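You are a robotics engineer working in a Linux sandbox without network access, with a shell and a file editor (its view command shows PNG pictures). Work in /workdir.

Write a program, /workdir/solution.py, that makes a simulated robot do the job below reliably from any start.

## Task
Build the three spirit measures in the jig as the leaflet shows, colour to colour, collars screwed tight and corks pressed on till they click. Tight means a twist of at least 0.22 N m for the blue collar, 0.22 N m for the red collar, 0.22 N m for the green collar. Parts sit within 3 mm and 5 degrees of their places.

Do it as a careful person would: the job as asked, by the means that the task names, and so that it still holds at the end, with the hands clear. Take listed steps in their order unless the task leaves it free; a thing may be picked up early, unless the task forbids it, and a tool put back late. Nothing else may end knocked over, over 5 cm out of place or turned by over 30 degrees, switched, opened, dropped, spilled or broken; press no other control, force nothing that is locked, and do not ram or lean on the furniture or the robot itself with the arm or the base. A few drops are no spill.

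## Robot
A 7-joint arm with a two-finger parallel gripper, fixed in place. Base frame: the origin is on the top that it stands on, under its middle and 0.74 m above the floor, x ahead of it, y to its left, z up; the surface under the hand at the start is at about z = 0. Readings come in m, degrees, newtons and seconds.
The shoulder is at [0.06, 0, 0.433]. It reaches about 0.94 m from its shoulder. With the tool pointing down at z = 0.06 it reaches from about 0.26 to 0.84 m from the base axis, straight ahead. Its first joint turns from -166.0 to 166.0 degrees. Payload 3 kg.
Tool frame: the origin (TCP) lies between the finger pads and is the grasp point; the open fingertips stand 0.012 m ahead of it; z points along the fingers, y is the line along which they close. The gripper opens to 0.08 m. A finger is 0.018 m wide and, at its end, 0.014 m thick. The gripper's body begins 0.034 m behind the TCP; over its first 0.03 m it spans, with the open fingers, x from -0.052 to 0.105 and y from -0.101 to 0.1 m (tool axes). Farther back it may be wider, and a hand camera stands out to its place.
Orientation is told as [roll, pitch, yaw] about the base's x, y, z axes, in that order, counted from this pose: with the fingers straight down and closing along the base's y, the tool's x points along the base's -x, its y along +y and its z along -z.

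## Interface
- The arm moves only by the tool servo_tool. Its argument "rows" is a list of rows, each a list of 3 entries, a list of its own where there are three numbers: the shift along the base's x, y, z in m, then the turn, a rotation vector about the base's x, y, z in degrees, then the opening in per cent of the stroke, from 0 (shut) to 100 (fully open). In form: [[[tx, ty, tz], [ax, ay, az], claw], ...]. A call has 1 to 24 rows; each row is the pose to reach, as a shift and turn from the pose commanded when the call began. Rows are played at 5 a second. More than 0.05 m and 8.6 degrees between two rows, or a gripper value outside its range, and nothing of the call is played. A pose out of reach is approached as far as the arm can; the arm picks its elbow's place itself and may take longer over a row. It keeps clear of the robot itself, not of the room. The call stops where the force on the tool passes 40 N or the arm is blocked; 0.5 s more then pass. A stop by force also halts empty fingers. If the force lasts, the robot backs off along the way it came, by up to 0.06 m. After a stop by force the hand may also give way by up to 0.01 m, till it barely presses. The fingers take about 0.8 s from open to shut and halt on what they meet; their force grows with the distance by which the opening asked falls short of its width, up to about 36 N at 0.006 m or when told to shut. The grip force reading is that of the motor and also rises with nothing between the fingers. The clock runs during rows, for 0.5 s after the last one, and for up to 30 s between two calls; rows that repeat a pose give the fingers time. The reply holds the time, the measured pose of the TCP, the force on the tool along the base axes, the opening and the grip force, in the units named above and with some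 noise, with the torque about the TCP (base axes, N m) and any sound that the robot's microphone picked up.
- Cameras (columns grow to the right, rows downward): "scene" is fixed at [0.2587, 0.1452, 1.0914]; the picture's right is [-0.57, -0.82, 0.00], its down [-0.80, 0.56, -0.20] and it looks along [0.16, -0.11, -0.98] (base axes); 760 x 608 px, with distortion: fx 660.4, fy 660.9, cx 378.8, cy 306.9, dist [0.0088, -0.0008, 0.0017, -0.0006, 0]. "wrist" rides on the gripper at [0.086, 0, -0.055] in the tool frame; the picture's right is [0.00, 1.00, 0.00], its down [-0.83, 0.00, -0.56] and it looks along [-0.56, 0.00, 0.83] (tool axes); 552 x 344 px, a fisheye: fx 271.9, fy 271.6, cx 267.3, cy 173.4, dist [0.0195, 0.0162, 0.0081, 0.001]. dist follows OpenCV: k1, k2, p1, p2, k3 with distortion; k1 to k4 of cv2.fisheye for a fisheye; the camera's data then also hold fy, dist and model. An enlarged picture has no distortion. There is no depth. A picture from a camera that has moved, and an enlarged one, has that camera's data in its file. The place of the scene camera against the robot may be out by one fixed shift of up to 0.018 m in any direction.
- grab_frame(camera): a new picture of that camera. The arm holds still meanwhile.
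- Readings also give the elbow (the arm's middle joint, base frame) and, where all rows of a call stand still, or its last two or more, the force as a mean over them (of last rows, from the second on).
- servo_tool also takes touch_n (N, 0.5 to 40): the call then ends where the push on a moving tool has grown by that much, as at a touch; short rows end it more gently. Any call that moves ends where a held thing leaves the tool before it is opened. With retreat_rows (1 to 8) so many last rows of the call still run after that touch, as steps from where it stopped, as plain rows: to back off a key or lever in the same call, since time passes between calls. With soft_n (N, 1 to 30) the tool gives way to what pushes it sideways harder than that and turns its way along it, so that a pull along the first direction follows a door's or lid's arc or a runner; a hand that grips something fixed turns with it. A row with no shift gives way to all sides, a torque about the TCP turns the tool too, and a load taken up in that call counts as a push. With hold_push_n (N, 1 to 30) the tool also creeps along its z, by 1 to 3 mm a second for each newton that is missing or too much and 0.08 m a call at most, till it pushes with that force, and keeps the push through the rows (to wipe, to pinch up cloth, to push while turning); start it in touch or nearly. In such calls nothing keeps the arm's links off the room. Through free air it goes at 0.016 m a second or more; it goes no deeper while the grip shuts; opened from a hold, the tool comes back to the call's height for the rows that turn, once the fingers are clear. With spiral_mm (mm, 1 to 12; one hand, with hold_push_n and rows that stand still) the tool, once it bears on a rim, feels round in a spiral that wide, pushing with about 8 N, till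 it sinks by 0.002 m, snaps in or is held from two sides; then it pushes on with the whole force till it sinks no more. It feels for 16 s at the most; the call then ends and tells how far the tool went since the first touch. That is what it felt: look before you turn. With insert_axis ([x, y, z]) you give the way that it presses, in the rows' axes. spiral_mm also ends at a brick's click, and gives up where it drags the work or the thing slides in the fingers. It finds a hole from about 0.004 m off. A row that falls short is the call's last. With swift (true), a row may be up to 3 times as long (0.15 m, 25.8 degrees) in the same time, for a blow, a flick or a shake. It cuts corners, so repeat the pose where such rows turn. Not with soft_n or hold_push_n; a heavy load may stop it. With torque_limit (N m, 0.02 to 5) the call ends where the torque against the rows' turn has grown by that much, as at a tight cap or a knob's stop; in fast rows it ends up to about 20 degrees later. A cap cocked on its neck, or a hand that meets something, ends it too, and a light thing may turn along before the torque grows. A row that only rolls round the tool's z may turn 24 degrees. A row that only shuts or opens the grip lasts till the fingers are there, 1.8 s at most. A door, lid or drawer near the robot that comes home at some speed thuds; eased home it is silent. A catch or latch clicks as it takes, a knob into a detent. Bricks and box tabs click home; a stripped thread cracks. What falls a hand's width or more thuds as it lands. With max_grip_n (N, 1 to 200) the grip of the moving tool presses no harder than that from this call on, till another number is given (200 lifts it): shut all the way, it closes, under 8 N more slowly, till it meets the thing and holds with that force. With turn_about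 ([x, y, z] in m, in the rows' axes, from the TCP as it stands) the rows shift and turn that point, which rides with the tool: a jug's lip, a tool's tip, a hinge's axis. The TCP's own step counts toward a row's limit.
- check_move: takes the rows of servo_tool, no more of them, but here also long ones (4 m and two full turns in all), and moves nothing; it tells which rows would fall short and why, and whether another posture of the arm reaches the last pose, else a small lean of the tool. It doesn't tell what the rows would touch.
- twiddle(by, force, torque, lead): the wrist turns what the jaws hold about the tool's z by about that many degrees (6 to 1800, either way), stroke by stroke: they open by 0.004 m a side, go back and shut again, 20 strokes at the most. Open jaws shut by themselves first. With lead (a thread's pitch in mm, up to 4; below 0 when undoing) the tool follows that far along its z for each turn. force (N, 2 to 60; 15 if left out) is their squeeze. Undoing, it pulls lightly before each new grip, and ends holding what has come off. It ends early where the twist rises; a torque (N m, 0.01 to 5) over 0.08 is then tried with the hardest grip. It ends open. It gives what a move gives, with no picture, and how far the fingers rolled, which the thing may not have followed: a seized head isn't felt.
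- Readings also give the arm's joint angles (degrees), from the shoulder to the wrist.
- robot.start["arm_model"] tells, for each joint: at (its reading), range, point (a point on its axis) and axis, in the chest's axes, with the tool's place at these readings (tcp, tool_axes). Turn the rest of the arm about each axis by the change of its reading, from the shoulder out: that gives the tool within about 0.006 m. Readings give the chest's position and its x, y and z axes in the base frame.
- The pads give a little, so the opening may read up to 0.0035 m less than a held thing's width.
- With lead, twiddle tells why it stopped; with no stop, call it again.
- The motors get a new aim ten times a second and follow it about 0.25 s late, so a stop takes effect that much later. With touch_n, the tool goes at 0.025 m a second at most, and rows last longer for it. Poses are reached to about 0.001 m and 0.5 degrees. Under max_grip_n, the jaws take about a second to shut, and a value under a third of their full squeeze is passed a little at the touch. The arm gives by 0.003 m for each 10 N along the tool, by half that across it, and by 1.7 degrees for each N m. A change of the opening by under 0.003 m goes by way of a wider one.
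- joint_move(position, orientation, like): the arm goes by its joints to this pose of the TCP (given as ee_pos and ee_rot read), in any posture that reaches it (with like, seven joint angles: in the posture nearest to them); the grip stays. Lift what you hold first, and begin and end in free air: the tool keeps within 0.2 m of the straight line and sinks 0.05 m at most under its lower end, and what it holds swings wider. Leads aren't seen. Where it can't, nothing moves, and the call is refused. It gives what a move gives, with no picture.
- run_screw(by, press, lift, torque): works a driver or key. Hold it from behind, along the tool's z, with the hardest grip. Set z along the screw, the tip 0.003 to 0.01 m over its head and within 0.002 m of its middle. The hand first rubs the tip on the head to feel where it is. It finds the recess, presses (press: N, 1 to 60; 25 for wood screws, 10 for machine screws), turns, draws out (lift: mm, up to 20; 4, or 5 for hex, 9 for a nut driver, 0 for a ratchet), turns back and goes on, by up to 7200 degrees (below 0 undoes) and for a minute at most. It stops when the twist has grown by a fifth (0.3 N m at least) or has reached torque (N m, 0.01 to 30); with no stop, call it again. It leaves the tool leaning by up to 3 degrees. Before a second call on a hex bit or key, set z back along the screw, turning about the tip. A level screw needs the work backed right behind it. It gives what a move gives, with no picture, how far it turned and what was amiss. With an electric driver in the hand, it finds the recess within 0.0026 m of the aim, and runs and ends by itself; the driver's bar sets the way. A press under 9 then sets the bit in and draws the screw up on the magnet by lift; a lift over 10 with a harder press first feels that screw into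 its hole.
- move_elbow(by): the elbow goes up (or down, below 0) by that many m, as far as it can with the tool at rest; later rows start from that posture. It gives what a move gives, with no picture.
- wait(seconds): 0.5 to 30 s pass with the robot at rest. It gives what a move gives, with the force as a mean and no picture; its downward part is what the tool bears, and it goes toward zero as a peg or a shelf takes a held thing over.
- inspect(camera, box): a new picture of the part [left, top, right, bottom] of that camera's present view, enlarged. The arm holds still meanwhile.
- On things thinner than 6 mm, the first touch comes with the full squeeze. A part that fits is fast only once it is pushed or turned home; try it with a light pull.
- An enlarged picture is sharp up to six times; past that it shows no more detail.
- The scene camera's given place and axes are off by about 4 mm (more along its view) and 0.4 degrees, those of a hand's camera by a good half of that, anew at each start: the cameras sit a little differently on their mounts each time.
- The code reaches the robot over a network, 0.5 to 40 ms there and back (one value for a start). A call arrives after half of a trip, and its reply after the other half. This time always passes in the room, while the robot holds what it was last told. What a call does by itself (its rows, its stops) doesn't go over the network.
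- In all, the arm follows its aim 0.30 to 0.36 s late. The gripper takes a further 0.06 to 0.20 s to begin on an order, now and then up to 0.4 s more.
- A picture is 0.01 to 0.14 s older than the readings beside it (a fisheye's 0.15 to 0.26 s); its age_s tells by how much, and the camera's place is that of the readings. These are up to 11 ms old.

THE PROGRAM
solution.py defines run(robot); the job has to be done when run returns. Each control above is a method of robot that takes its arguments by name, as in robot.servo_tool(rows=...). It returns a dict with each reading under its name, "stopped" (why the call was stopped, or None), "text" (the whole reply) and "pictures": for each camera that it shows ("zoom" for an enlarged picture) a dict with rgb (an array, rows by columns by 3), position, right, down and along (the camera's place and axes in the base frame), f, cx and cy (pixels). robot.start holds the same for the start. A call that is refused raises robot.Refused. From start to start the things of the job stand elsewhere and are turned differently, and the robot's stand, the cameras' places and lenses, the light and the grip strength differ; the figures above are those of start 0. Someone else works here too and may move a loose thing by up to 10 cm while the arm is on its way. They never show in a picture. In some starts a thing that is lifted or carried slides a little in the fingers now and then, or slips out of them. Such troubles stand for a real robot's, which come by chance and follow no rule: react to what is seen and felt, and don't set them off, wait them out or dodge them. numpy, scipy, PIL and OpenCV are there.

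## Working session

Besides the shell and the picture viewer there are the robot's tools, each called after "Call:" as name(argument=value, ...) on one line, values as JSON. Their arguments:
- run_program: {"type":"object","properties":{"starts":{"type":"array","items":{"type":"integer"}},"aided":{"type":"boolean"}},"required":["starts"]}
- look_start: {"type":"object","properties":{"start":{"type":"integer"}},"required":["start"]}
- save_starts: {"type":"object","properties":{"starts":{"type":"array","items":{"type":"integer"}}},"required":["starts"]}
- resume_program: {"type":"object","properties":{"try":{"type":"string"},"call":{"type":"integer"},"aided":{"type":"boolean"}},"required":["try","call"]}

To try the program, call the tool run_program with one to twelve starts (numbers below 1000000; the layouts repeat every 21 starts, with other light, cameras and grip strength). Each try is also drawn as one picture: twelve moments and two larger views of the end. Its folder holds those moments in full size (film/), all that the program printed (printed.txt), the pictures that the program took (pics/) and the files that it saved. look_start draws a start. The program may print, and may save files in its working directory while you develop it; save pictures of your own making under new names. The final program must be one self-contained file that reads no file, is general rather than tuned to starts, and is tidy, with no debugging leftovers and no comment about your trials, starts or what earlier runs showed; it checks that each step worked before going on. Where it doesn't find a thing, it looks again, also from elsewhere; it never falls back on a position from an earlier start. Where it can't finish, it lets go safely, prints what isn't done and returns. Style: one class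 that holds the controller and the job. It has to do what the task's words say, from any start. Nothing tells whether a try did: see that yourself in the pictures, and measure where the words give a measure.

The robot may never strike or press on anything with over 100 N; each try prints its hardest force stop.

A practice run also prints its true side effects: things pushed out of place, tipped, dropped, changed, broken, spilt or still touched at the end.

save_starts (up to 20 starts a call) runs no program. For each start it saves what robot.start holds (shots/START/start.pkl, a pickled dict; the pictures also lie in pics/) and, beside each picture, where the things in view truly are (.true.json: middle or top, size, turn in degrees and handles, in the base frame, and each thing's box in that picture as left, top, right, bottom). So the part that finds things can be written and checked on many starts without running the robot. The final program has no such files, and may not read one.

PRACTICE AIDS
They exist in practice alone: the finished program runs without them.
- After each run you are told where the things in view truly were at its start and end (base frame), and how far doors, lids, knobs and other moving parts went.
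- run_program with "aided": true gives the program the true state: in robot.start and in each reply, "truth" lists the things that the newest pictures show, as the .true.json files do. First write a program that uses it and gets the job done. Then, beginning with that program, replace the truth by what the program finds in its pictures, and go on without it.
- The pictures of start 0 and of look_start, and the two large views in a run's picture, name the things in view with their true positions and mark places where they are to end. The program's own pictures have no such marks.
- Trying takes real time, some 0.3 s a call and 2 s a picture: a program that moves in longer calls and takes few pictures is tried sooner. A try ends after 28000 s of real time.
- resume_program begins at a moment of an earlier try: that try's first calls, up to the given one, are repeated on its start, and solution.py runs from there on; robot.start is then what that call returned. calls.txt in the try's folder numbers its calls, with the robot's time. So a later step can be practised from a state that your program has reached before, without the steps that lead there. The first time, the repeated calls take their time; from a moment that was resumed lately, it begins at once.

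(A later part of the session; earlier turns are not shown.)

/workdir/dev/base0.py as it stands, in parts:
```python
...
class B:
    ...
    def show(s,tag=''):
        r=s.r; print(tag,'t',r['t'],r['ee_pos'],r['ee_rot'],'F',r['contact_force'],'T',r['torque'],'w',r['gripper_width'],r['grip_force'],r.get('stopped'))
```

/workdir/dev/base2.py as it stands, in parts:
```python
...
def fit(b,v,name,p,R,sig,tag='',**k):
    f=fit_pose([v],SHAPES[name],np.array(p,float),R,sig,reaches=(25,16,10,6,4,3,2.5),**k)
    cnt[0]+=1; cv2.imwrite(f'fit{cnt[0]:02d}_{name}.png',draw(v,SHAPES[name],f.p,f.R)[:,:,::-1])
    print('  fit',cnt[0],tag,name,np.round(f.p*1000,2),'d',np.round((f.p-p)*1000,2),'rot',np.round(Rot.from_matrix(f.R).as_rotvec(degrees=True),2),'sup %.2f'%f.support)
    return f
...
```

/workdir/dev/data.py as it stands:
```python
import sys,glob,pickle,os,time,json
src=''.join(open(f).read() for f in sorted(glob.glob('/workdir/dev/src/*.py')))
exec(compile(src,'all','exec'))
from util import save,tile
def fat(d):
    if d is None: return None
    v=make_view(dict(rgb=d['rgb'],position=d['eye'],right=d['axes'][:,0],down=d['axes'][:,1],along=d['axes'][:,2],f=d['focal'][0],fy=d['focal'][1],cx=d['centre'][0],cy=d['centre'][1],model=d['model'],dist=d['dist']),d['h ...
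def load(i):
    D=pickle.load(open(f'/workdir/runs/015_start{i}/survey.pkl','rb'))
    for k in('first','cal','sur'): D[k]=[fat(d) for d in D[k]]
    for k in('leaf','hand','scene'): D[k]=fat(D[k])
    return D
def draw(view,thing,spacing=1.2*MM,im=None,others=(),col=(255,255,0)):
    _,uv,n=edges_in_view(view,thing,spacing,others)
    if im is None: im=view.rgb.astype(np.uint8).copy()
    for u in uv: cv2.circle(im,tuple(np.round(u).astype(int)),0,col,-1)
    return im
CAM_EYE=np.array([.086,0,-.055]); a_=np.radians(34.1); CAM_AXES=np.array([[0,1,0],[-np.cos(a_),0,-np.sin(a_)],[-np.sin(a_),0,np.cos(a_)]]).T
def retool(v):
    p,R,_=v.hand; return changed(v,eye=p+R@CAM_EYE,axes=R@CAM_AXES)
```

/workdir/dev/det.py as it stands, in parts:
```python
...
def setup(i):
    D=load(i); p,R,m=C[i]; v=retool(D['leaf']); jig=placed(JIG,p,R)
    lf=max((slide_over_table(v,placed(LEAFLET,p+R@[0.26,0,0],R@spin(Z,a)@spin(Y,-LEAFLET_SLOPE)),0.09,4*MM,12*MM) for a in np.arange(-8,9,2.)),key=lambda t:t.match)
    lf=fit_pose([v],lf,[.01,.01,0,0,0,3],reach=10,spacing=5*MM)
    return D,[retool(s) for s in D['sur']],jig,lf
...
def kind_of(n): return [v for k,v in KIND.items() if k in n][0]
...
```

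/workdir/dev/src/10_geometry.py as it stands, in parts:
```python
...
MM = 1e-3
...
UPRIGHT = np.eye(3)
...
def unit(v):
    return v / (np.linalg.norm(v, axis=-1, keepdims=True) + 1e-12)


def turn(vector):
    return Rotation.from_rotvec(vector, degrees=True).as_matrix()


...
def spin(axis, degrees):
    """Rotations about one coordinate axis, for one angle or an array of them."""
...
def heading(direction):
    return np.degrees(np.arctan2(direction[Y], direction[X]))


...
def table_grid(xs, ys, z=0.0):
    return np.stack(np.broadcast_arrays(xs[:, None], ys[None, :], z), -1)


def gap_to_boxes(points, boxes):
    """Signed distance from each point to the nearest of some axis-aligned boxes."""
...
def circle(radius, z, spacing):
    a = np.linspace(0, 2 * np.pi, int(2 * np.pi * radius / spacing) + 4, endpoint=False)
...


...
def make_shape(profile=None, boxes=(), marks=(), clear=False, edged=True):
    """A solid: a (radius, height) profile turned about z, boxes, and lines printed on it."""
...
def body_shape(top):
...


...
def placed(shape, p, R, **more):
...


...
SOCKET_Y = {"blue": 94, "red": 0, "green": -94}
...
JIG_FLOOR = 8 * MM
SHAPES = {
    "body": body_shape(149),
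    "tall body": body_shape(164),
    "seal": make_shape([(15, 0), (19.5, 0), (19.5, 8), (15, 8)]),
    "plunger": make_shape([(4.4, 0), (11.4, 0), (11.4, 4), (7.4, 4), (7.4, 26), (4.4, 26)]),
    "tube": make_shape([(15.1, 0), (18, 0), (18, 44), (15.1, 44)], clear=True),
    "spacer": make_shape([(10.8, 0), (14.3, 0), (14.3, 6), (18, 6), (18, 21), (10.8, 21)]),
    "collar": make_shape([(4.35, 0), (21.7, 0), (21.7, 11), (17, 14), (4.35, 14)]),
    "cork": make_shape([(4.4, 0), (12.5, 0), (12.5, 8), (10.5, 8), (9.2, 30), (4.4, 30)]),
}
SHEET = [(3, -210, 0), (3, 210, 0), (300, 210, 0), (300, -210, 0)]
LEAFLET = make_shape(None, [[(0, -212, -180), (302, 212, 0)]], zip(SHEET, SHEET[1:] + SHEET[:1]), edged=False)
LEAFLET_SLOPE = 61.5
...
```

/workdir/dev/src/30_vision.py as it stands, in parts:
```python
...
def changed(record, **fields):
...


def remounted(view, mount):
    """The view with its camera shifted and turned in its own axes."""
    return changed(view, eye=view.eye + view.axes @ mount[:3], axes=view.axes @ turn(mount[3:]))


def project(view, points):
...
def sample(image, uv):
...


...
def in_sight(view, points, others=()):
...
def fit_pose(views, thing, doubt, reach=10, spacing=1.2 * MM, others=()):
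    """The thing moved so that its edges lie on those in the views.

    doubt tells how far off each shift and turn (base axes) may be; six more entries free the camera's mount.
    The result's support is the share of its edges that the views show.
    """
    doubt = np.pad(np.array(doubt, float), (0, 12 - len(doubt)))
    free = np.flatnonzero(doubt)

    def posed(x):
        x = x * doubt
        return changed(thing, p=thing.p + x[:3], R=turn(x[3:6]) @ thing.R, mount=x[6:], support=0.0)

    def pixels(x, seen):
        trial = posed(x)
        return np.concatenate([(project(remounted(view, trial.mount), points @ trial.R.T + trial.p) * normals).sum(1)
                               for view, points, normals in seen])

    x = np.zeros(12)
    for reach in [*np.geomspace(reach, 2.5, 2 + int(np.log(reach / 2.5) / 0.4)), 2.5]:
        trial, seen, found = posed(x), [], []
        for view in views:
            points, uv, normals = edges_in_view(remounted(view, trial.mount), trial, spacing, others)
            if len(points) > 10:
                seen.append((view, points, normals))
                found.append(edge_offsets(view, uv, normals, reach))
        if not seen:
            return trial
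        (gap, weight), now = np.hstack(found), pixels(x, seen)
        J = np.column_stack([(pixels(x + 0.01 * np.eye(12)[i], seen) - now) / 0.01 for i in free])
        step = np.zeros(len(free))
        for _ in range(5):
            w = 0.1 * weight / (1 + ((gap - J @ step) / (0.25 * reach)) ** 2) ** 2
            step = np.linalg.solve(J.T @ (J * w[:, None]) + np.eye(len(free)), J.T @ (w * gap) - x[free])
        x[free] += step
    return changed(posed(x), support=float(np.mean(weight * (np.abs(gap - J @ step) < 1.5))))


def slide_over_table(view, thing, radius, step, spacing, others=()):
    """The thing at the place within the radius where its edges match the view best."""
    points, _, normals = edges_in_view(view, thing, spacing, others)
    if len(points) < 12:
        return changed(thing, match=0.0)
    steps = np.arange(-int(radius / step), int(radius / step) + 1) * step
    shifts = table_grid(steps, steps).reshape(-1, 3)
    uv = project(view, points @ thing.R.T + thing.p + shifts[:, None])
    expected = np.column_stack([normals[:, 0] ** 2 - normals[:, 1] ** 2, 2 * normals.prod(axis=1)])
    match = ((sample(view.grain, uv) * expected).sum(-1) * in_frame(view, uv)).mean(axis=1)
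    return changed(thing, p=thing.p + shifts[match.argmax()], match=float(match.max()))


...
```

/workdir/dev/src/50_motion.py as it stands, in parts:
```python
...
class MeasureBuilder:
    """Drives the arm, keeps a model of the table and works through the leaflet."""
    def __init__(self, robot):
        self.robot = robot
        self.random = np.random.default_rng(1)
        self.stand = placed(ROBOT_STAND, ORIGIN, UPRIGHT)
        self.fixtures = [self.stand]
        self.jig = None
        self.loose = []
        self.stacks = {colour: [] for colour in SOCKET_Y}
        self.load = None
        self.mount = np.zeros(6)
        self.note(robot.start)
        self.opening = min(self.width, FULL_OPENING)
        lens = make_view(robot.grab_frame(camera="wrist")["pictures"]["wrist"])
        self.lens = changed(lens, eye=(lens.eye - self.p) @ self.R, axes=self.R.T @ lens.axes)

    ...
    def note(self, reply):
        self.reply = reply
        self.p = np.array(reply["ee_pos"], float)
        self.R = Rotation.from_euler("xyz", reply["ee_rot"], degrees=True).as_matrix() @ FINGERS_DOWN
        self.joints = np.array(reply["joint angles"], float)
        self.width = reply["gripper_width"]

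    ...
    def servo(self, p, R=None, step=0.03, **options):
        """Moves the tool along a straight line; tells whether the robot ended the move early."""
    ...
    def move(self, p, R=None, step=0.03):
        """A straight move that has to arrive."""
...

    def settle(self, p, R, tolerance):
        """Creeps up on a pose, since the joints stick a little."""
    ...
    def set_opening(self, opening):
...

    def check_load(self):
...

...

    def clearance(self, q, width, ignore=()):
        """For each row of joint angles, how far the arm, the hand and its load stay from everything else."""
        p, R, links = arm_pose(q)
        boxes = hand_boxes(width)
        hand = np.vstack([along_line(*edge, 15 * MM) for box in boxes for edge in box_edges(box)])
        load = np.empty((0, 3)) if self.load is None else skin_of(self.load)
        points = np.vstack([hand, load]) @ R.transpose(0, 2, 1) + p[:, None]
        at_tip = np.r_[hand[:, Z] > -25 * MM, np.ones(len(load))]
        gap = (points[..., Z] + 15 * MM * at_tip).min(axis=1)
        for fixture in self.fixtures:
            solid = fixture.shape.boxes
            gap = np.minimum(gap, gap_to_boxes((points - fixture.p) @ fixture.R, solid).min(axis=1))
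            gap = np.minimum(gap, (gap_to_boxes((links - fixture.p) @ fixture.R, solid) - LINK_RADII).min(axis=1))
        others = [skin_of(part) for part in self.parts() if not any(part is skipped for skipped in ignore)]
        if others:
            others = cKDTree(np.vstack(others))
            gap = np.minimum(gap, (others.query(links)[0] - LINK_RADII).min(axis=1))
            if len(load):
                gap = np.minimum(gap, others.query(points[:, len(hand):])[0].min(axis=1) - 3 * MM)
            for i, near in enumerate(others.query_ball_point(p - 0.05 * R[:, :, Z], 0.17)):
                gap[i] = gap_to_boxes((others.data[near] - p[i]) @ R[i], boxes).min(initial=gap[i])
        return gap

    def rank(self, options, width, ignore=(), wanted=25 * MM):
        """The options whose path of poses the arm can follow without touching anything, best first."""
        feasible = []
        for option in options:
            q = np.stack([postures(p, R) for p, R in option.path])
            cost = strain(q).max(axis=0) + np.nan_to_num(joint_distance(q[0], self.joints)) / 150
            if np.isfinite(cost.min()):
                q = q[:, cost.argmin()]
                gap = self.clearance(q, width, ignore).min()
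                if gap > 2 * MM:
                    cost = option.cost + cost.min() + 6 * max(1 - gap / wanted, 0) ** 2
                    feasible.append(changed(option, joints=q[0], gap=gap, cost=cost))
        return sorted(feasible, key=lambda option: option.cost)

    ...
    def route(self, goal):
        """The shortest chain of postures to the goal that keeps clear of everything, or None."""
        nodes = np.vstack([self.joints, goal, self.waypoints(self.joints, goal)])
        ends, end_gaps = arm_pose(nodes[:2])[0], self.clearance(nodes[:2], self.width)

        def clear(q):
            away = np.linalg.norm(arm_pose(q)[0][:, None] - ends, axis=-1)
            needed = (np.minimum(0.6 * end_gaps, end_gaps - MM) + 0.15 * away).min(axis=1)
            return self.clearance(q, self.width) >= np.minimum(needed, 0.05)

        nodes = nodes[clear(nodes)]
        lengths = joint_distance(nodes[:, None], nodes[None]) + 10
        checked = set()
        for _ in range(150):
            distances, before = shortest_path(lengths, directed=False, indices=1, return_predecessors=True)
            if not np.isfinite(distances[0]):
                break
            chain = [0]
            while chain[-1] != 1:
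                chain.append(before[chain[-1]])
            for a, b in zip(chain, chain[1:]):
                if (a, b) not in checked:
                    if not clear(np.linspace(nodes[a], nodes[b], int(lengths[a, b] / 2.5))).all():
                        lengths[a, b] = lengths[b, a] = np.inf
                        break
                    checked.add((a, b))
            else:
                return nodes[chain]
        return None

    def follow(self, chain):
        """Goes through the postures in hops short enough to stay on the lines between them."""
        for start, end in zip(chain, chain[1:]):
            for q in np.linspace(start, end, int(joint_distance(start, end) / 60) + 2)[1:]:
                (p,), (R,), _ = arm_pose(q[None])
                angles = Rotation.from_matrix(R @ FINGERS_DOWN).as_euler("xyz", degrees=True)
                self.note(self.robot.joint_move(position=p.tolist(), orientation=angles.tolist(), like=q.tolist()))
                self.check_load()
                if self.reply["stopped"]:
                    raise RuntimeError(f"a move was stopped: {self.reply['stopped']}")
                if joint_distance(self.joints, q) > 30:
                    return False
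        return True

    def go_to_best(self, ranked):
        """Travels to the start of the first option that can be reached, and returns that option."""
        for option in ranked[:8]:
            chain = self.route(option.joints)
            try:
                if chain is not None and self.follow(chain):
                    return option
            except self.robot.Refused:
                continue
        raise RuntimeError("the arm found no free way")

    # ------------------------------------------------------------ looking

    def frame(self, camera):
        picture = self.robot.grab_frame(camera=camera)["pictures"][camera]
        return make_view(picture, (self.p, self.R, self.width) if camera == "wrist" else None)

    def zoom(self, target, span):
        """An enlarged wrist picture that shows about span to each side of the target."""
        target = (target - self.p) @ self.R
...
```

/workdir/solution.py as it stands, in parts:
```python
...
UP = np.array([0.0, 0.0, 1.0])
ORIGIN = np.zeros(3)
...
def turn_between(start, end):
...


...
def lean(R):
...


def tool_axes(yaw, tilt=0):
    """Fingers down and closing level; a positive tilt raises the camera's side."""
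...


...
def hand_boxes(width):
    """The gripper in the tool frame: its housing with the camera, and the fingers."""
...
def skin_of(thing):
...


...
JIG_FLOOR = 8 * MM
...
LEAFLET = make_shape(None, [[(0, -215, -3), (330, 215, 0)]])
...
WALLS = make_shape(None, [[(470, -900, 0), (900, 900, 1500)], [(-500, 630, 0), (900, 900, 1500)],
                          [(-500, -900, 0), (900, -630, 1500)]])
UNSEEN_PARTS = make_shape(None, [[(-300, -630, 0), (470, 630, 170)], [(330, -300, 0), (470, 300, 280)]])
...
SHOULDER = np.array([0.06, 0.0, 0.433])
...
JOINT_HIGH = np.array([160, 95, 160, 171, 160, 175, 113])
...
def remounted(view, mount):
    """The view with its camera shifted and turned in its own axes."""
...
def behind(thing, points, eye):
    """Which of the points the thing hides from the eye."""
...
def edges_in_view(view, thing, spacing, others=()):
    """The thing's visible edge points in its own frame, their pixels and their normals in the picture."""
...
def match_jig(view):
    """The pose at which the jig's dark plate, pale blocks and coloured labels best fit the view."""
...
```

```bash
cd /workdir/dev; python - <<'EOF'
s=open('src/30_vision.py').read()
s=s.replace('''    """The view with its camera shifted and turned in its own axes."""
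    return changed(view, eye=view.eye + view.axes @ mount[:3], axes=view.axes @ turn(mount[3:]))''','''    """The view with its camera shifted and turned in its own axes, and its focal length scaled."""
    return changed(view, eye=view.eye + view.axes @ mount[:3], axes=view.axes @ turn(mount[3:6]),
                   focal=view.focal * (1 + mount[6]))''')
s=s.replace("six more entries free","seven more entries free").replace("(0, 12 - len(doubt))","(0, 13 - len(doubt))").replace("x = np.zeros(12)","x = np.zeros(13)").replace("np.eye(12)[i]","np.eye(13)[i]")
s=s.replace('''def slide_over_table(view, thing, radius, step, spacing, others=()):
    """The thing at the place within the radius where its edges match the view best."""
''','''def slide_over_table(view, thing, radius, spacing, others=()):
    """The thing at the place within the radius where its edges match the view best."""
''').replace('''    steps = np.arange(-int(radius / step), int(radius / step) + 1) * step
''','''    step = 2.2 * np.linalg.norm(thing.p - view.eye) / view.focal[X]
    steps = np.arange(-int(radius / step), int(radius / step) + 1) * step
''')
open('src/30_vision.py','w').write(s)
s=open('src/50_motion.py').read()
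s=s.replace("self.mount = np.zeros(6)","self.mount = np.zeros(7)")
a=s.index("    # ------------------------------------------------------------ looking")
open('src/50_motion.py','w').write(s[:a])
s=open('src/10_geometry.py').read()
a=s.index('SHAPES = {'); b=s.index('SHEET = ')
s=s[:a]+'''SHAPES = {
    "body": body_shape(149),
    "seal": make_shape([(15, 0), (19.5, 0), (19.5, 8), (15, 8)]),
    "plunger": make_shape([(4.4, 0), (11.4, 0), (11.4, 4), (7.4, 4), (7.4, 26), (4.4, 26)]),
    "tube": make_shape([(15.1, 0), (18, 0), (18, 44), (15.1, 44)], clear=True),
    "spacer": make_shape([(10.8, 0), (14.3, 0), (14.3, 6), (18, 6), (18, 21), (10.8, 21)]),
    "collar": make_shape([(4.35, 0), (21.7, 0), (21.7, 11), (17, 14), (4.35, 14)]),
    "cork": make_shape([(4.4, 0), (12.5, 0), (12.5, 8), (10.5, 8), (9.2, 30), (4.4, 30)]),
}
TALL_BODY = body_shape(164)
BODY_WITHOUT_BAR = make_shape(SHAPES["body"].profile / MM)
'''+s[b:]
open('src/10_geometry.py','w').write(s)
EOF
cat > src/40_parts.py <<'EOF'
# ---------------------------------------------------------------- the parts

COLOURS = tuple(SOCKET_Y)
LEAFLET_STEPS = [("body", COLOURS), ("seal", COLOURS), ("plunger", COLOURS), ("tube", COLOURS),
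                 ("spacer", ("red",)), ("collar", COLOURS), ("cork", COLOURS)]

# grip: height of the TCP on the part; width: between the pads there; seat: its height on the short body;
# paint: a ring (radius, height) on the part and the tints that it may have; badge: a ring in its own colour.
KINDS = {
    "body": Record(grip=125, width=7.2, seat=0, paint=(17, 58), tints=COLOURS, badge=(17, 58)),
    "seal": Record(grip=13.5, width=39, seat=59, paint=(17.2, 8), tints=("orange",), badge=None),
    "plunger": Record(grip=28, width=14.8, seat=74, paint=(6, 26), tints=("pale",), badge=None),
    "tube": Record(grip=47, width=36, seat=67, paint=(16.5, 44), tints=("pale",), badge=None),
    "spacer": Record(grip=26, width=36, seat=89.5, paint=(14.5, 21), tints=("pale",), badge=None),
    "collar": Record(grip=13.5, width=43.4, seat=111, paint=(12, 14), tints=COLOURS, badge=(12, 14)),
    "cork": Record(grip=26, width=19.8, seat=125, paint=(6.8, 30), tints=("tan",), badge=(11.7, 8)),
}
SPACER_RISE = 15 * MM

# Log ratios against the table (red over green, blue over yellow): washed out by glare, and at their richest.
TINTS = {"pale": [(-0.03, 0.08), (-0.12, 0.27)], "tan": [(0.1, -0.2), (0.18, -0.35)],
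         "orange": [(0.4, -0.42), (0.6, -1.0)], "red": [(0.35, -0.07), (1.3, -0.6)],
         "green": [(-0.22, 0.09), (-0.85, -0.08)], "blue": [(-0.16, 0.45), (-0.65, 1.15)]}


def make_part(kind, colour, p, R):
    shape = TALL_BODY if (kind, colour) == ("body", "red") else SHAPES[kind]
    return placed(shape, p, R, kind=kind, colour=colour if KINDS[kind].badge else None)


def middle_of(thing):
    return thing.p + thing.R[:, Z] * thing.shape.height / 2


def tint_of(view, thing, ring, others=()):
    """The tint of a ring on the thing, against the table round it."""
    tones = []
    for points in (circle(*np.multiply(ring, MM), 1.5 * MM) @ thing.R.T + thing.p,
                   circle(thing.shape.radius + 14 * MM, 0, 3 * MM) + thing.p * [1, 1, 0]):
        points = points[in_sight(view, points, [thing, *others])]
        if len(points) < 3:
            return np.full(2, np.nan)
        tones.append(np.log(np.median(sample(view.rgb, project(view, points)), axis=0) + 8))
    red, green, blue = tones[0] - tones[1]
    return np.array([red - green, blue - (red + green) / 2])


def tint_misfit(tint, name):
    faint, rich = np.array(TINTS[name])
    share = np.clip((tint - faint) @ (rich - faint) / np.sum((rich - faint) ** 2), 0, 1)
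    return np.nan_to_num(np.linalg.norm(tint - faint - share * (rich - faint)), nan=0.3)


def recognise(views, spot, radius, others, kinds=KINDS):
    """The upright part that explains best what the views show near a spot of the table."""
    best = Record(score=-np.inf)
    for kind in kinds:
        guess = placed(BODY_WITHOUT_BAR if kind == "body" else SHAPES[kind], spot, UPRIGHT)
        sightings = []
        for view in views:
            found = slide_over_table(view, guess, radius, 3 * MM, others)
            tint = tint_of(view, found, KINDS[kind].paint, others)
            misfit = min(tint_misfit(tint, name) for name in KINDS[kind].tints)
            sightings.append(changed(found, view=view, score=found.match - 1.5 * max(misfit - 0.06, 0)))
        sightings = sorted(sightings, key=lambda sighting: -sighting.score)[:2]
        score = np.mean([sighting.score for sighting in sightings])
        if score > best.score:
            best = Record(kind=kind, score=score, sightings=sightings)
    first, colour = best.sightings[0], None
    if KINDS[best.kind].badge:
        tints = [np.nan_to_num(tint_of(s.view, s, KINDS[best.kind].badge, others)) for s in best.sightings]
        colour = max(COLOURS, key=lambda name: unit(np.array(TINTS[name][1])) @ np.sum(tints, axis=0))
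    part = make_part(best.kind, colour, np.mean([sighting.p for sighting in best.sightings], axis=0), UPRIGHT)
    if best.kind == "body":
        turns = [changed(first, shape=part.shape, R=spin(Z, yaw)) for yaw in range(0, 180, 4)]
        part.R = max(turns, key=lambda turned: slide_over_table(first.view, turned, 0, 3 * MM, others).match).R
    return changed(part, score=best.score)


def busy_spots(views, floor, fixtures):
    """Points of a grid on the table round which the views show edges of many directions."""
    free = np.all([gap_to_boxes((floor - f.p) @ f.R, f.shape.boxes) > 8 * MM for f in fixtures], axis=0)
    total, count = 0, 0
    for view in views:
        seen = (in_sight(view, floor, fixtures) & free).astype(np.float32)
        grain = sample(view.grain, project(view, floor)) * seen[..., None]
        straight = np.linalg.norm(cv2.GaussianBlur(grain, (0, 0), 3.5), axis=-1)
        total = total + seen * (cv2.GaussianBlur(np.linalg.norm(grain, axis=-1), (0, 0), 3.5) - straight)
        count = count + seen
    busy = cv2.GaussianBlur(total / np.maximum(count, 1), (0, 0), 2)
    return floor[(busy == maximum_filter(busy, 9)) & (busy > 0.15)] * [1, 1, 0]


def views_of(spot, views, others):
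    """The views that show the table round a spot, nearest first."""
    ring = spot + circle(0.025, 0.02, 0.02)
    return sorted((view for view in views if in_sight(view, ring, others).mean() > 0.75),
                  key=lambda view: np.linalg.norm(view.eye - spot))


def find_parts(views, floor, fixtures):
    """All upright parts that the views show on the table, the surest first."""
    found = []
    for spot in busy_spots(views, floor, fixtures):
        showing = views_of(spot, views, fixtures)[:3]
        if showing:
            found.append(recognise(showing, spot, 0.026, fixtures))
    parts = []
    for part in sorted(found, key=lambda part: -part.score):
        room = min(gap_to_boxes((part.p - f.p) @ f.R, f.shape.boxes) for f in fixtures)
        if part.score > 0.45 and room > 5 * MM and all(np.linalg.norm(part.p - other.p) > 0.03 for other in parts):
            parts.append(part)
    return parts


EOF
sed -i 's/^C=pickle.load(open(.cal.pkl.,.rb.))/C=[(p,R,np.r_[m,0]) for p,R,m in pickle.load(open("cal.pkl","rb"))]/; s/0.09,4\*MM,12\*MM/0.09,12*MM/' det.py
cat > det3.py <<'EOF'
from det import *
from collections import Counter
for i in map(int,sys.argv[1:]):
    t=time.time(); D,V,jig,lf=setup(i); t1=time.time(); fx=[stand,jig,lf]
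    floor=table_grid(np.arange(-0.33,0.45,4*MM),np.arange(-0.61,0.61,4*MM),0.012)@jig.R.T+jig.p
    P=find_parts(V,floor,fx); bad=[];err=[]
    for T in D['truth']:
        p=min(P,key=lambda p:np.linalg.norm(p.p[:2]-T['centre'][:2])); d=np.linalg.norm(p.p[:2]-T['centre'][:2]); err.append(d)
        if d>0.012 or p.kind!=kind_of(T['name']) or (p.colour and p.colour not in T['name']): bad.append((T['name'],p.kind,p.colour,round(d,3)))
        if p.kind=='body':
            e=(heading(p.R[:,0])-T['yaw'])%180-90
            if abs(e)>6: bad.append(('yaw',round(e)))
    need=Counter((k,c if KINDS[k].badge else None) for k,cs in LEAFLET_STEPS for c in cs); got=Counter((p.kind,p.colour) for p in P)
    print(i,len(P),round(t1-t,1),round(time.time()-t1,1),'maxerr',round(max(err)*1e3,1),bad,'missing',dict(need-got),'extra',dict(got-need),'lowest',[(p.kind,round(p.score,2)) for p in P[-4:]])
EOF
(python det3.py 0 1 2 3 4 > /tmp/o1 2>&1 &  python det3.py 5 6 7 8 9 > /tmp/o2 2>&1; wait); cat /tmp/o1 /tmp/o2 | sed 's/np.float64//g'
```

```text
0 19 2.4 15.5 maxerr 3.8 [] missing {} extra {} lowest [('tube', (0.67)), ('tube', (0.66)), ('tube', (0.66)), ('body', (0.64))]
1 19 2.1 13.2 maxerr 2.8 [] missing {} extra {} lowest [('tube', (0.68)), ('tube', (0.67)), ('plunger', (0.59)), ('tube', (0.57))]
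2 19 1.7 14.6 maxerr 3.5 [] missing {} extra {} lowest [('tube', (0.65)), ('cork', (0.62)), ('tube', (0.57)), ('tube', (0.51))]
3 19 1.9 15.7 maxerr 4.0 [] missing {} extra {} lowest [('plunger', (0.7)), ('tube', (0.7)), ('tube', (0.68)), ('body', (0.68))]
4 19 2.0 16.1 maxerr 19.6 [('red valve body', 'collar', 'red', (0.02))] missing {('body', 'red'): 1} extra {('collar', 'red'): 1} lowest [('plunger', (0.69)), ('collar', (0.68)), ('body', (0.68)), ('tube', (0.66))]
5 19 2.4 16.5 maxerr 3.8 [] missing {} extra {} lowest [('tube', (0.7)), ('body', (0.67)), ('tube', (0.66)), ('tube', (0.62))]
6 19 2.4 13.3 maxerr 2.9 [] missing {} extra {} lowest [('body', (0.67)), ('tube', (0.67)), ('tube', (0.63)), ('tube', (0.61))]
7 19 1.8 13.9 maxerr 11.4 [] missing {} extra {} lowest [('body', (0.71)), ('tube', (0.7)), ('plunger', (0.69)), ('tube', (0.58))]
8 19 1.9 14.7 maxerr 5.0 [] missing {} extra {} lowest [('body', (0.72)), ('tube', (0.66)), ('tube', (0.61)), ('tube', (0.54))]
9 19 1.8 15.1 maxerr 4.2 [('yaw', 8)] missing {} extra {} lowest [('body', (0.73)), ('tube', (0.66)), ('tube', (0.64)), ('tube', (0.6))]
```

```bash
cd /workdir/dev; python - <<'EOF'
s=open('src/40_parts.py').read()
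s=s.replace('''        guess = placed(BODY_WITHOUT_BAR if kind == "body" else SHAPES[kind], spot, UPRIGHT)
''','''        tall = kind == "body"
        guess = placed(BODY_WITHOUT_BAR if tall else SHAPES[kind], spot, UPRIGHT)
''').replace("slide_over_table(view, guess, radius, 3 * MM, others)","slide_over_table(view, guess, radius * (1.6 if tall else 1), 3 * MM, others)").replace("score = np.mean([sighting.score for sighting in sightings])","score = np.mean([sighting.score for sighting in sightings]) + 0.08 * tall")
open('src/40_parts.py','w').write(s)
EOF
cat > src/45_consts.py <<'EOF'
FULL_OPENING = 0.08
CAMERA_PITCH = 29
MOUNT_DOUBT = [3 * MM, 3 * MM, 5 * MM, 0.4, 0.4, 0.4, 0.005]
SURVEY_AIMS = [(0.18, -0.38), (-0.08, -0.38), (-0.08, -0.13), (0.17, -0.13),
               (0.17, 0.13), (-0.08, 0.13), (-0.08, 0.38), (0.18, 0.38)]
COLLAR_TORQUE = 0.3
THREAD_PITCH = 1.25


EOF
cat > src/60_looking.py <<'EOF'
    # ------------------------------------------------------------ looking

    def rest(self):
        self.note(self.robot.wait(seconds=0.7))
        self.check_load()

    def zoom(self, target, span):
        """An enlarged wrist picture, taken at rest, that shows about span to each side of the target."""
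        self.rest()
        target = (target - self.p) @ self.R
        half = self.lens.focal[X] * np.arctan(span / np.linalg.norm(target - self.lens.eye))
        half = np.clip(half, 30, self.lens.size[Y] / 2)
        middle = np.clip(project(self.lens, target), half, self.lens.size - half)
        box = [int(edge) for edge in (*(middle - half), *(middle + half))]
        view = make_view(self.robot.inspect(camera="wrist", box=box)["pictures"]["zoom"], (self.p, self.R, self.width))
        return remounted(changed(view, eye=self.p + self.R @ self.lens.eye, axes=self.R @ self.lens.axes), self.mount)

    def look_at(self, target, distance, span, slants=(0, 15, 30), bearings=range(0, 360, 30)):
        """A picture of the target from a distance, in a list that stays empty if the camera can't get there."""
        options = []
        for slant in slants:
            for bearing in bearings:
                R = tool_axes(bearing, CAMERA_PITCH - slant)
                eye = target + distance * spin(Z, bearing) @ spin(Y, -slant) @ UP
                hidden = behind(self.stand, target + circle(0.05, 0.01, 0.04), eye).mean()
                options.append(Record(path=[(eye - R @ self.lens.eye, R)], cost=abs(slant - slants[0]) / 20 + 4 * hidden))
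        ranked = self.rank(options, self.width, wanted=0.06)
        return [self.zoom(target, span)] if self.go_to_best([o for o in ranked if o.gap > 0.015]) else []

    def on_table(self, x, y, z=0.0):
        return self.jig.p + self.jig.R @ [x, y, z]

    def jig_bearings(self, *turns):
        return heading(self.jig.R[:, X]) + np.array(turns)

    def find_jig(self):
        """Finds the jig in the scene picture, or else from elsewhere, and confirms it from above."""
        self.move(np.r_[self.p[:Z], 0.45])
        for attempt in range(6):
            scene = make_view(self.robot.grab_frame(camera="scene")["pictures"]["scene"])
            guess = match_jig(scene)
            if guess.match < 0.55:
                wrist = make_view(self.robot.grab_frame(camera="wrist")["pictures"]["wrist"])
                guess = max(guess, match_jig(wrist), key=lambda jig: jig.match)
            if guess.match > 0.55:
                self.fixtures = [self.stand, placed(WALLS, guess.p, guess.R), placed(UNSEEN_PARTS, guess.p, guess.R)]
                aim = guess.p
            else:
                self.fixtures = [self.stand]
                aim = spin(Z, 25 * (-1) ** attempt) @ (scene.eye - scene.axes[:, Z] * scene.eye[Z] / scene.axes[Z, Z])
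                aim = 0.42 * unit(aim)
            for view in self.look_at(aim, 0.5, 0.25):
                jig = match_jig(view)
                if jig.match > 0.5:
                    self.jig = fit_pose([view], jig, [5 * MM, 5 * MM, 0, 0, 0, 3], 8, 3 * MM, [self.stand])
                    self.fixtures = [self.stand, placed(WALLS, jig.p, jig.R), placed(UNSEEN_PARTS, jig.p, jig.R)]
                    return view
        raise RuntimeError("the jig was not found")

    def find_leaflet(self):
        for bearings in self.jig_bearings((0, -25, 25), (-50, 50), (-90, 90)):
            for view in self.look_at(self.on_table(0.33, 0, 0.1), 0.5, 0.3, (30, 15), bearings):
                guesses = [placed(LEAFLET, self.on_table(0.26, 0), spin(Z, yaw) @ spin(Y, -LEAFLET_SLOPE))
                           for yaw in self.jig_bearings(*np.arange(-10, 10.1, 1.25))]
                leaflet = max((slide_over_table(view, guess, 0.11, 15 * MM) for guess in guesses), key=lambda g: g.match)
                if leaflet.match > 0.5:
                    return leaflet
        raise RuntimeError("the leaflet was not found")

    def table_floor(self):
        return table_grid(np.arange(-0.35, 0.46, 4 * MM), np.arange(-0.62, 0.62, 4 * MM), 0.012) @ self.jig.R.T + self.jig.p

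    def survey(self, slants=(0, 15, 30)):
        """Pictures of the whole table from above."""
        views = []
        for x, y in SURVEY_AIMS:
            outward = self.on_table(x, y) - SHOULDER * [1, 1, 0]
            aim = self.on_table(x, y) + unit(outward) * max(0.24 - np.linalg.norm(outward), 0)
            views += self.look_at(aim, 0.46, 0.24, slants)
        return views

    def update_loose(self, views):
        """Replaces what is known of the loose parts by what the views show, where they show the table."""
        found = find_parts(views, self.table_floor(), self.fixtures)
        unseen = [part for part in self.loose if not views_of(part.p, views, self.fixtures)
                  and all(np.linalg.norm(part.p - other.p) > 0.03 for other in found)]
        self.loose = found + unseen

    def calibrate(self, far_view):
        """Measures the jig's place and the camera's mount together, from all sides."""
        views = [far_view]
        for side, y in ((0, 0.04), (90, -0.04), (180, -0.04), (270, 0.04)):
            bearings = self.jig_bearings(side, side - 25, side + 25)
            views += (self.look_at(self.on_table(0, y), 0.2, 0.125, (25, 10), bearings)
                      or self.look_at(self.on_table(0, y), 0.33, 0.17, (15, 0, 30), bearings))
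        others = [self.stand] + [part for part in self.loose if np.linalg.norm(part.p - self.jig.p) < 0.25]
        fit = fit_pose(views, self.jig, [6 * MM, 6 * MM, 0, 0, 0, 2, *MOUNT_DOUBT], 30, 2.5 * MM, others)
        if len(views) < 4 or fit.support < 0.5:
            raise RuntimeError("the jig could not be measured")
        self.fixtures[self.fixtures.index(self.jig)] = fit
        self.jig, self.mount = fit, fit.mount

    def take_stock(self):
        far_view = self.find_jig()
        leaflet = self.find_leaflet()
        views = self.survey()
        self.fixtures = [self.jig, self.stand, placed(WALLS, self.jig.p, self.jig.R), leaflet]
        self.update_loose(views)
        self.calibrate(far_view)

EOF
cat > src/70_job.py <<'EOF'
    # ------------------------------------------------------------ picking up

    def seat_of(self, kind, colour):
        """The part at its place in the measure of that colour."""
        if kind == "body":
            return make_part(kind, colour, self.on_table(0, SOCKET_Y[colour] * MM, JIG_FLOOR), self.jig.R)
        body = self.stacks[colour][0]
        height = KINDS[kind].seat * MM + SPACER_RISE * (colour == "red" and kind in ("spacer", "collar", "cork"))
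        return make_part(kind, colour, body.p + height * body.R[:, Z], body.R)

    def grasp_point(self, part, R):
        height = KINDS[part.kind].grip * MM + SPACER_RISE * (part.shape is TALL_BODY)
        point = part.p + height * part.R[:, Z]
        lowest = 12 * MM * abs(R[Z, Z]) + 9 * MM * abs(R[Z, X]) + 1.5 * MM
        return np.r_[point[:Z], max(point[Z], lowest)]

    def grasps(self, part, colour):
        """The ways to take a part off the table, best first."""
        width = (KINDS[part.kind].width + 18) * MM
        ranked = []
        for tilts in ((0,), (12, -12), (22, -20), (32, 42)):
            options = []
            for tilt in tilts:
                for yaw in range(0, 360, 10):
                    R = tool_axes(yaw, tilt)
                    p = self.grasp_point(part, R)
                    back = max(part.shape.height + 0.045 - p[Z], 0.075 - p[Z]) / -R[Z, Z]
                    path = [(p - share * back * R[:, Z], R) for share in (1, 0.5, 0)]
                    options.append(Record(path=path, cost=abs(tilt) / 10, width=width))
            ranked = sorted(ranked + self.rank(options, width, [part]), key=lambda option: option.cost)
            if ranked and ranked[0].cost < 2 + abs(tilts[0]) / 10:
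                break
        if part.kind == "body":
            for option in ranked:
                onward = self.placements(self.held(part, *option.path[-1]), colour)
                option.cost += onward[0].cost if onward else 20
        return sorted(ranked, key=lambda option: option.cost)

    @staticmethod
    def held(part, p, R):
        """The part in the frame of the tool."""
        return changed(part, p=(part.p - p) @ R, R=R.T @ part.R, width=KINDS[part.kind].width * MM)

    def forget(self, part):
        self.loose = [other for other in self.loose if other is not part]

    def choose_part(self, kind, colour):
        """A loose part of that kind; the table is searched again if none is known."""
        for slants in ((0, 15, 30), (30, 15), None):
            parts = [part for part in self.loose if part.kind == kind and part.colour in (None, colour)]
            if parts:
                return min(parts, key=lambda part: np.linalg.norm(part.p - self.jig.p) - part.score)
            if slants:
                self.update_loose(self.survey(slants))
        raise RuntimeError(f"no {kind} was found")

    def sight_part(self, part):
        """The part as a close picture shows it, or None if it isn't there."""
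        view = self.zoom(part.p + UP * min(part.shape.height, 0.1) / 2, 0.04 + part.shape.height / 4)
        others = self.fixtures + [other for other in self.parts() if other is not part
                                  and np.linalg.norm(other.p - part.p) < 0.15]
        seen = recognise([view], part.p, 0.014, others)
        if (seen.kind, seen.colour) != (part.kind, part.colour) or seen.score < 0.3:
            return None
        seen = fit_pose([view], seen, [2 * MM, 2 * MM, 0, 0, 0, 3 * (part.kind == "body")], 8, others=others)
        return seen if seen.support > 0.35 else None

    def fetch(self, kind, colour):
        """Picks up a part of that kind, looking for it again whenever it isn't where it was."""
        for _ in range(5):
            part = self.choose_part(kind, colour)
            way = self.go_to_best(self.grasps(part, colour))
            if way is None:
                raise RuntimeError(f"the {kind} is out of reach")
            self.set_opening(way.width)
            seen = self.sight_part(part)
            if seen is not None:
                self.forget(part)
                self.loose.append(seen)
                return self.grasp(seen, way)
            self.update_loose(self.look_at(part.p, 0.42, 0.2))
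        raise RuntimeError(f"the {kind} was not found again")

    def grasp(self, part, way):
        (above, R), (planned, _) = way.path[0], way.path[-1]
        p = self.grasp_point(part, R)
        above = above + p - planned
        if np.linalg.norm(above - self.p) > 3 * MM:
            self.move(above, R)
        if self.servo(p + UP * MM, R, touch_n=10):
            raise RuntimeError(f"the fingers met something beside the {part.kind}")
        self.settle(p, R, 0.8 * MM)
        self.set_opening(0)
        load = self.held(part, self.p, self.R)
        if abs(self.width + MM - load.width) > 2.5 * MM:
            raise RuntimeError(f"the fingers missed the {part.kind}")
        self.forget(part)
        self.load = changed(load, p=load.p * [1, 0, 1], width=self.width)
        self.move(above, R)

    # ------------------------------------------------------------ putting in place

    def descent(self, load, seat, R):
        """The TCP above the seat with the load clear of the measure, and as far down as the stem lets the hand go."""
        low = seat.p - R @ load.p
        if load.kind == "body":
            return low + 0.045 * UP, low
        body = self.stacks[seat.socket][0]
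        tip = body.p + body.shape.height * body.R[:, Z]
        stem = np.linspace(tip, tip - 0.07 * body.R[:, Z], 15)
        lifts = np.arange(0, tip[Z] - seat.p[Z] + 0.02, 0.5 * MM)[:, None] * body.R[:, Z]
        gaps = gap_to_boxes((stem - (low + lifts)[:, None]) @ R, hand_boxes(0)[:6]).min(axis=1)
        blocked = np.flatnonzero(gaps < 2.5 * MM)
        return low + lifts[-1], low + lifts[blocked[-1] + 1 if len(blocked) else 0]

    def placements(self, load, colour):
        """The ways to bring a load upright onto its seat, best first."""
        seat = changed(self.seat_of(load.kind, colour), socket=colour)
        options = []
        for yaw in range(0, 360, 180 if load.kind == "body" else 10):
            R = seat.R @ spin(Z, yaw) @ load.R.T
            above, low = self.descent(load, seat, R)
            path = [(p, R) for p in np.linspace(above, low, 3)]
            options.append(Record(path=path, cost=(low + R @ load.p - seat.p)[Z] / 0.03, yaw=yaw))
        return self.rank(options, load.width + 10 * MM, self.stacks[colour], with_load=False)

    def measure_load(self, view):
        """Corrects the load's pose in the fingers, in case it has slid."""
        in_tool = changed(view, eye=(view.eye - self.p) @ self.R, axes=self.R.T @ view.axes,
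                          hand=(ORIGIN, UPRIGHT, self.width))
        doubt = [2 * MM, 0.5 * MM, 2 * MM, 1, 3, 3 * (self.load.kind == "body")]
        fit = fit_pose([in_tool], self.load, doubt, 25)
        if fit.support < 0.35:
            raise RuntimeError(f"the {fit.kind} was not seen in the fingers")
        self.load = fit

    def measure_body(self, view, colour):
        stack = self.stacks[colour]
        others = [part for part in self.parts() if part is not stack[0] and np.linalg.norm(part.p - stack[0].p) < 0.17]
        if self.load is not None:
            others.append(changed(self.load, p=self.p + self.R @ self.load.p, R=self.R @ self.load.R))
        fit = fit_pose([view], stack[0], [0.7 * MM, 0.7 * MM, 0, 0.4, 0.4, 1], 8, others=others + [self.jig, self.stand])
        if fit.support < 0.3:
            raise RuntimeError(f"the {colour} body was not seen in its socket")
        stack[0] = fit

    def deliver(self, colour):
        """Carries the load to the measure of that colour and lets it down onto its seat."""
        kind = self.load.kind
        way = self.go_to_best(self.placements(self.load, colour))
        if way is None:
            raise RuntimeError(f"the {kind} can't be put in place as it is held")
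        if kind == "body":
            self.measure_load(self.zoom(self.p + self.R @ self.load.p + 0.04 * UP, 0.075))
        else:
            view = self.zoom(self.p - 0.055 * UP, 0.065)
            self.measure_load(view)
            self.measure_body(view, colour)
        seat = changed(self.seat_of(kind, colour), socket=colour)
        R = seat.R @ spin(Z, way.yaw) @ self.load.R.T
        above, low = self.descent(self.load, seat, R)
        entry = above - (0.027 if kind == "body" else 0.016) * seat.R[:, Z]
        self.move(entry, R)
        self.settle(entry, R, 0.4 * MM)
        seats = np.linalg.norm(low + R @ self.load.p - seat.p) < MM
        touched = self.servo(low - 2 * MM * seats * UP, R, 5 * MM, touch_n=5)
        short = (self.p - low)[Z]
        print(f"  {kind} touched {touched} short {short / MM:.1f} {self.reply.get('heard')}")
        if short > (7 if kind in ("collar", "cork") else 3) * MM:
            self.move(above, R)
            raise RuntimeError(f"the {kind} caught on its way down")
        if not seats:
            self.settle(low, R, 0.4 * MM)
        if kind == "cork":
            self.press_cork()
        width, self.load = self.load.width, None
        self.set_opening(width + 12 * MM)
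        self.stacks[colour].append(seat)
        self.move(above, R)

    def press_cork(self):
        for _ in range(5):
            if self.reply.get("heard"):
                return
            self.servo(self.p - 1.2 * MM * UP)
            print("  cork", self.reply["contact_force"], self.reply.get("heard"))

    def check_seat(self, colour):
        """How far the top part of a measure sits above its place, and how far it leans."""
        stack = self.stacks[colour]
        part = stack[-1]
        view = self.zoom(middle_of(part) if part.kind != "body" else part.p + 0.06 * UP, 0.03 + part.shape.height / 3)
        if part.kind == "body":
            fit = fit_pose([view], part, [MM, MM, 2 * MM, 2, 2, 3], 16, others=[self.jig, self.stand])
            self.measure_body(view, colour)
        else:
            fit = fit_pose([view], part, [0.7 * MM, 0.7 * MM, 3 * MM, 4, 4, 0], 16, others=stack[:-1])
        print(f"  seat {np.round((fit.p - part.p) / MM, 1)} lean {lean(fit.R):.1f} support {fit.support:.2f}")

    def tighten(self, colour):
        """Screws the collar down stroke by stroke until the twist has risen to the torque."""
        collar = self.seat_of("collar", colour)
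        p = collar.p + (KINDS["collar"].grip + 3) * MM * UP
        width = (KINDS["collar"].width + 12) * MM
        yaws = np.arange(0, 360, 10)
        poses = [Record(path=[(p + 0.05 * UP, tool_axes(yaw)), (p - 3 * MM * UP, tool_axes(yaw))], cost=0, yaw=yaw) for yaw in yaws]
        free = {option.yaw for option in self.rank(poses, width, self.stacks[colour]) if option.gap > 6 * MM}
        options = []
        for pose in poses:
            stroke = next((turned for turned in range(0, 140, 10) if (pose.yaw - turned - 10) % 360 not in free), 140)
            if pose.yaw in free and stroke >= 40:
                options.append(changed(pose, cost=200 / stroke, stroke=stroke))
        ranked = [option for option in self.rank(options, width, self.stacks[colour])
                  if option.joints[6] + option.stroke < JOINT_HIGH[6]]
        way = self.go_to_best(ranked)
        if way is None:
            raise RuntimeError("there is no room to turn the collar")
        R, turned = way.path[0][1], 0
        self.set_opening(width)
        while turned < 2200:
            self.move(p, R)
            self.settle(p, R, 0.5 * MM)
            self.note(self.robot.twiddle(by=way.stroke, force=20, torque=COLLAR_TORQUE, lead=THREAD_PITCH))
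            text = self.reply["text"]
            print("  twiddle", way.stroke, self.p, self.reply["ee_rot"], self.reply["torque"], self.width, [l for l in text.split("\n") if "roll" in l or "stop" in l])
            turned += way.stroke
            p[Z] = max(p[Z] - way.stroke / 360 * THREAD_PITCH * MM, collar.p[Z] + KINDS["collar"].grip * MM)
            self.opening = self.width
            if "rose to the torque" in text:
                self.move(self.p + 0.05 * UP)
                return
        raise RuntimeError("the collar did not get tight")

    # ------------------------------------------------------------ the job

    def add_part(self, kind, colour):
        self.fetch(kind, colour)
        self.deliver(colour)
        if kind == "collar":
            self.tighten(colour)
        self.check_seat(colour)

    def run(self):
        self.take_stock()
        for kind, colours in LEAFLET_STEPS:
            for colour in colours:
                print(colour, kind, self.reply["t"])
                self.add_part(kind, colour)
        self.move(self.p + 0.05 * UP)


def run(robot):
    MeasureBuilder(robot).run()
EOF
python - <<'EOF'
s=open('src/50_motion.py').read()
s=s.replace('''"""Travels to the start of the first option that can be reached, and returns that option."""''','''"""Travels to the start of the first option that can be reached, and returns that option or None."""''').replace('''        raise RuntimeError("the arm found no free way")''','''        return None''')
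s=s.replace("def clearance(self, q, width, ignore=()):","def clearance(self, q, width, ignore=(), with_load=True):").replace("load = np.empty((0, 3)) if self.load is None else skin_of(self.load)","load = skin_of(self.load) if with_load and self.load is not None else np.empty((0, 3))")
s=s.replace("def rank(self, options, width, ignore=(), wanted=25 * MM):","def rank(self, options, width, ignore=(), wanted=20 * MM, with_load=True):").replace("gap = self.clearance(q, width, ignore).min()","gap = self.clearance(q, width, ignore, with_load).min()")
open('src/50_motion.py','w').write(s)
s=open('src/60_looking.py').read()
s=s.replace("self.fixtures[self.fixtures.index(self.jig)] = fit","self.fixtures[0] = fit")
open('src/60_looking.py','w').write(s)
EOF
cat > hooks.py <<'EOF'


# ======================= DEV HOOKS =======================
import pickle as _pk, time as _time, builtins as _bi, traceback as _tb, sys as _sys, os as _os
_LOG=open('log.txt','w'); _S=Record(n=0,k=0,t=0,t0=_time.time(),fits=[],b=None,pic=None)
def _log(*a): _bi.print(f'[{_S.n} {_S.t:.0f}]',*a,file=_LOG,flush=True)
def print(*a):
    _log(*a)
    if not str(a[0]).startswith((' ','blue','red','green')) or ':' in str(a[0]): _bi.print(*a)
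class _Spy:
    def __init__(s,r): s.r=r; s.start=r.start; s.Refused=r.Refused
    def __getattr__(s,n):
        f=getattr(s.r,n)
        def g(**k):
            try: rep=f(**k)
            except s.r.Refused as e: _log('REFUSED',n,e); raise
            _S.n+=1; _S.t=rep.get('t',_S.t)
            if n=='joint_move' and abs(np.array(rep['joint angles'])-k['like']).max()>12: _log('like',np.round(k['like']),rep['joint angles'])
            if rep.get('stopped') or rep.get('heard'): _log(n,'STOP',str(rep.get('stopped'))[:90],rep.get('heard'),rep.get('ee_pos'),rep.get('contact_force'),rep.get('gripper_width'))
            if 'short' in rep.get('text',''): _log(n,'SHORT',[l for l in rep['text'].split('\n') if 'short' in l],rep.get('joint angles'))
            return rep
        return g
_mv=make_view
def make_view(picture,hand=None):
    v=_mv(picture,hand); v.call=_S.n; return v
_fp=fit_pose
def fit_pose(views,thing,doubt,reach=10,spacing=1.2*MM,others=()):
    f=_fp(views,thing,doubt,reach,spacing,others); who=_sys._getframe(1).f_code.co_name; _S.k+=1
    kind=getattr(thing,'kind','jig')
    _log(f'    fit{_S.k:03d}',who,kind,'p',np.round(f.p*1e3,1),'d',np.round((f.p-thing.p)*1e3,1),'rot',np.round(turn_between(thing.R,f.R),1),'sup %.2f'%f.support,*( ['mount',np.round(f.mount*[1e3,1e3,1e3,1,1,1,100],2)] if f.mount.any() else []))
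    ims=[]
    for v in views:
        _,uv,_n=edges_in_view(remounted(v,f.mount),f,max(spacing,1.5*MM),others); im=v.rgb.astype(np.uint8).copy()
        for u in uv: cv2.circle(im,tuple(np.round(u).astype(int)),0,(255,255,0),-1)
        ims.append(im[:552,:552])
    try: cv2.imwrite(f'fit{_S.k:03d}.jpg',np.hstack(ims)[:,:,::-1],[cv2.IMWRITE_JPEG_QUALITY,92])
    except Exception: pass
    slim=lambda v:{k:x for k,x in vars(v).items() if k not in('rgb','smooth','grain')}
    st=lambda t:{k:x for k,x in vars(t).items() if k in('kind','colour','p','R','support','mount')}
    _S.fits.append(dict(k=_S.k,who=who,views=[slim(v) for v in views],init=st(thing),fit=st(f),others=[st(o) for o in others if hasattr(o,'kind')]))
    return f
_rec=recognise
def recognise(views,spot,radius,others,*a):
    r=_rec(views,spot,radius,others,*a)
    if _sys._getframe(1).f_code.co_name!='find_parts': _log('    recognise',r.kind,r.colour,'%.2f'%r.score,np.round((r.p-spot)*1e3,1))
    return r
_ul=MeasureBuilder.update_loose
def _u(s,*a):
    _ul(s,*a); _log('loose',len(s.loose),[(p.kind,p.colour,np.round(p.p[:2]*1e3).astype(int).tolist(),round(float(p.score),2)) for p in s.loose])
MeasureBuilder.update_loose=_u
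_gb=MeasureBuilder.go_to_best
def _g(s,ranked):
    w=_gb(s,ranked); who=_sys._getframe(1).f_code.co_name
    if w is None: _log('    no way',who,len(ranked))
    elif who!='look_at': _log('    way',who,len(ranked),'cost %.1f gap %.0f'%(w.cost,w.gap*1e3),'tilt %.0f'%lean(-w.path[0][1]),np.round(w.joints).astype(int))
    return w
MeasureBuilder.go_to_best=_g
def _state(s):
    def enc(t):
        d={k:x for k,x in vars(t).items() if k not in('shape','view')}; d['shape']=next(n for n,x in {**globals(),**SHAPES}.items() if x is t.shape); return d
    return dict(fixtures=[enc(f) for f in s.fixtures],loose=[enc(f) for f in s.loose],stacks={c:[enc(f) for f in v] for c,v in s.stacks.items()},mount=s.mount,lens=(s.lens.eye,s.lens.axes),opening=s.opening)
def _restore(s,D):
    dec=lambda d:Record(**{**d,'shape':{**globals(),**SHAPES}[d['shape']]})
    s.fixtures=[dec(f) for f in D['fixtures']]; s.jig=s.fixtures[0]; s.stand=s.fixtures[1]; s.loose=[dec(f) for f in D['loose']]; s.stacks={c:[dec(f) for f in v] for c,v in D['stacks'].items()}
    s.mount=D['mount']; s.lens=changed(s.lens,eye=D['lens'][0],axes=D['lens'][1]); s.opening=D['opening']
_ap=MeasureBuilder.add_part; _STATES={}
def _a(s,kind,colour):
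    if RESUME and _S.skip:
        if (kind,colour)!=RESUME[1]: return True
        _S.skip=False
    _STATES[kind,colour]=(_S.n,_state(s)); _log('=====',colour,kind,'call',_S.n)
    return _ap(s,kind,colour)
MeasureBuilder.add_part=_a
RESUME=None
#RESUME#
_S.skip=True
if RESUME:
    _S.n=RESUME[0]; MeasureBuilder.take_stock=lambda s:_restore(s,_pk.loads(RESUME[2]))
def run(robot):
    try:
        b=MeasureBuilder(_Spy(robot))
        (EXPERIMENT(b) if 'EXPERIMENT' in globals() else b.run())
    except Exception as e:
        _log(_tb.format_exc()); _bi.print('EXC',_S.n,repr(e),_tb.extract_tb(e.__traceback__)[-1][1:3])
    finally:
        _pk.dump(dict(fits=_S.fits,states=_STATES),open('dev.pkl','wb')); _bi.print('real %.0f s cpu %.0f'%(_time.time()-_S.t0,_time.process_time()))
EOF
cat > build.py <<'EOF'
import sys,glob,pickle
src=''.join(open(f).read() for f in sorted(glob.glob('/workdir/dev/src/*.py')))
a=sys.argv[1:]
if a[:1]!=['clean']:
    h=open('/workdir/dev/hooks.py').read()
    if len(a)>=3:
        n,st=pickle.load(open(f'/workdir/runs/{a[0]}/dev.pkl','rb'))['states'][a[1],a[2]]
        h=h.replace('#RESUME#',f'RESUME=({n},({a[1]!r},{a[2]!r}),{pickle.dumps(st)!r})'); print('resume',a[0],'call',n)
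    src+=h
    if len(a) in(1,4): src+=open(a[-1]).read()
open('/workdir/solution.py','w').write(src); compile(src,'s','exec')
EOF
python build.py
```

```text
(no output)
```

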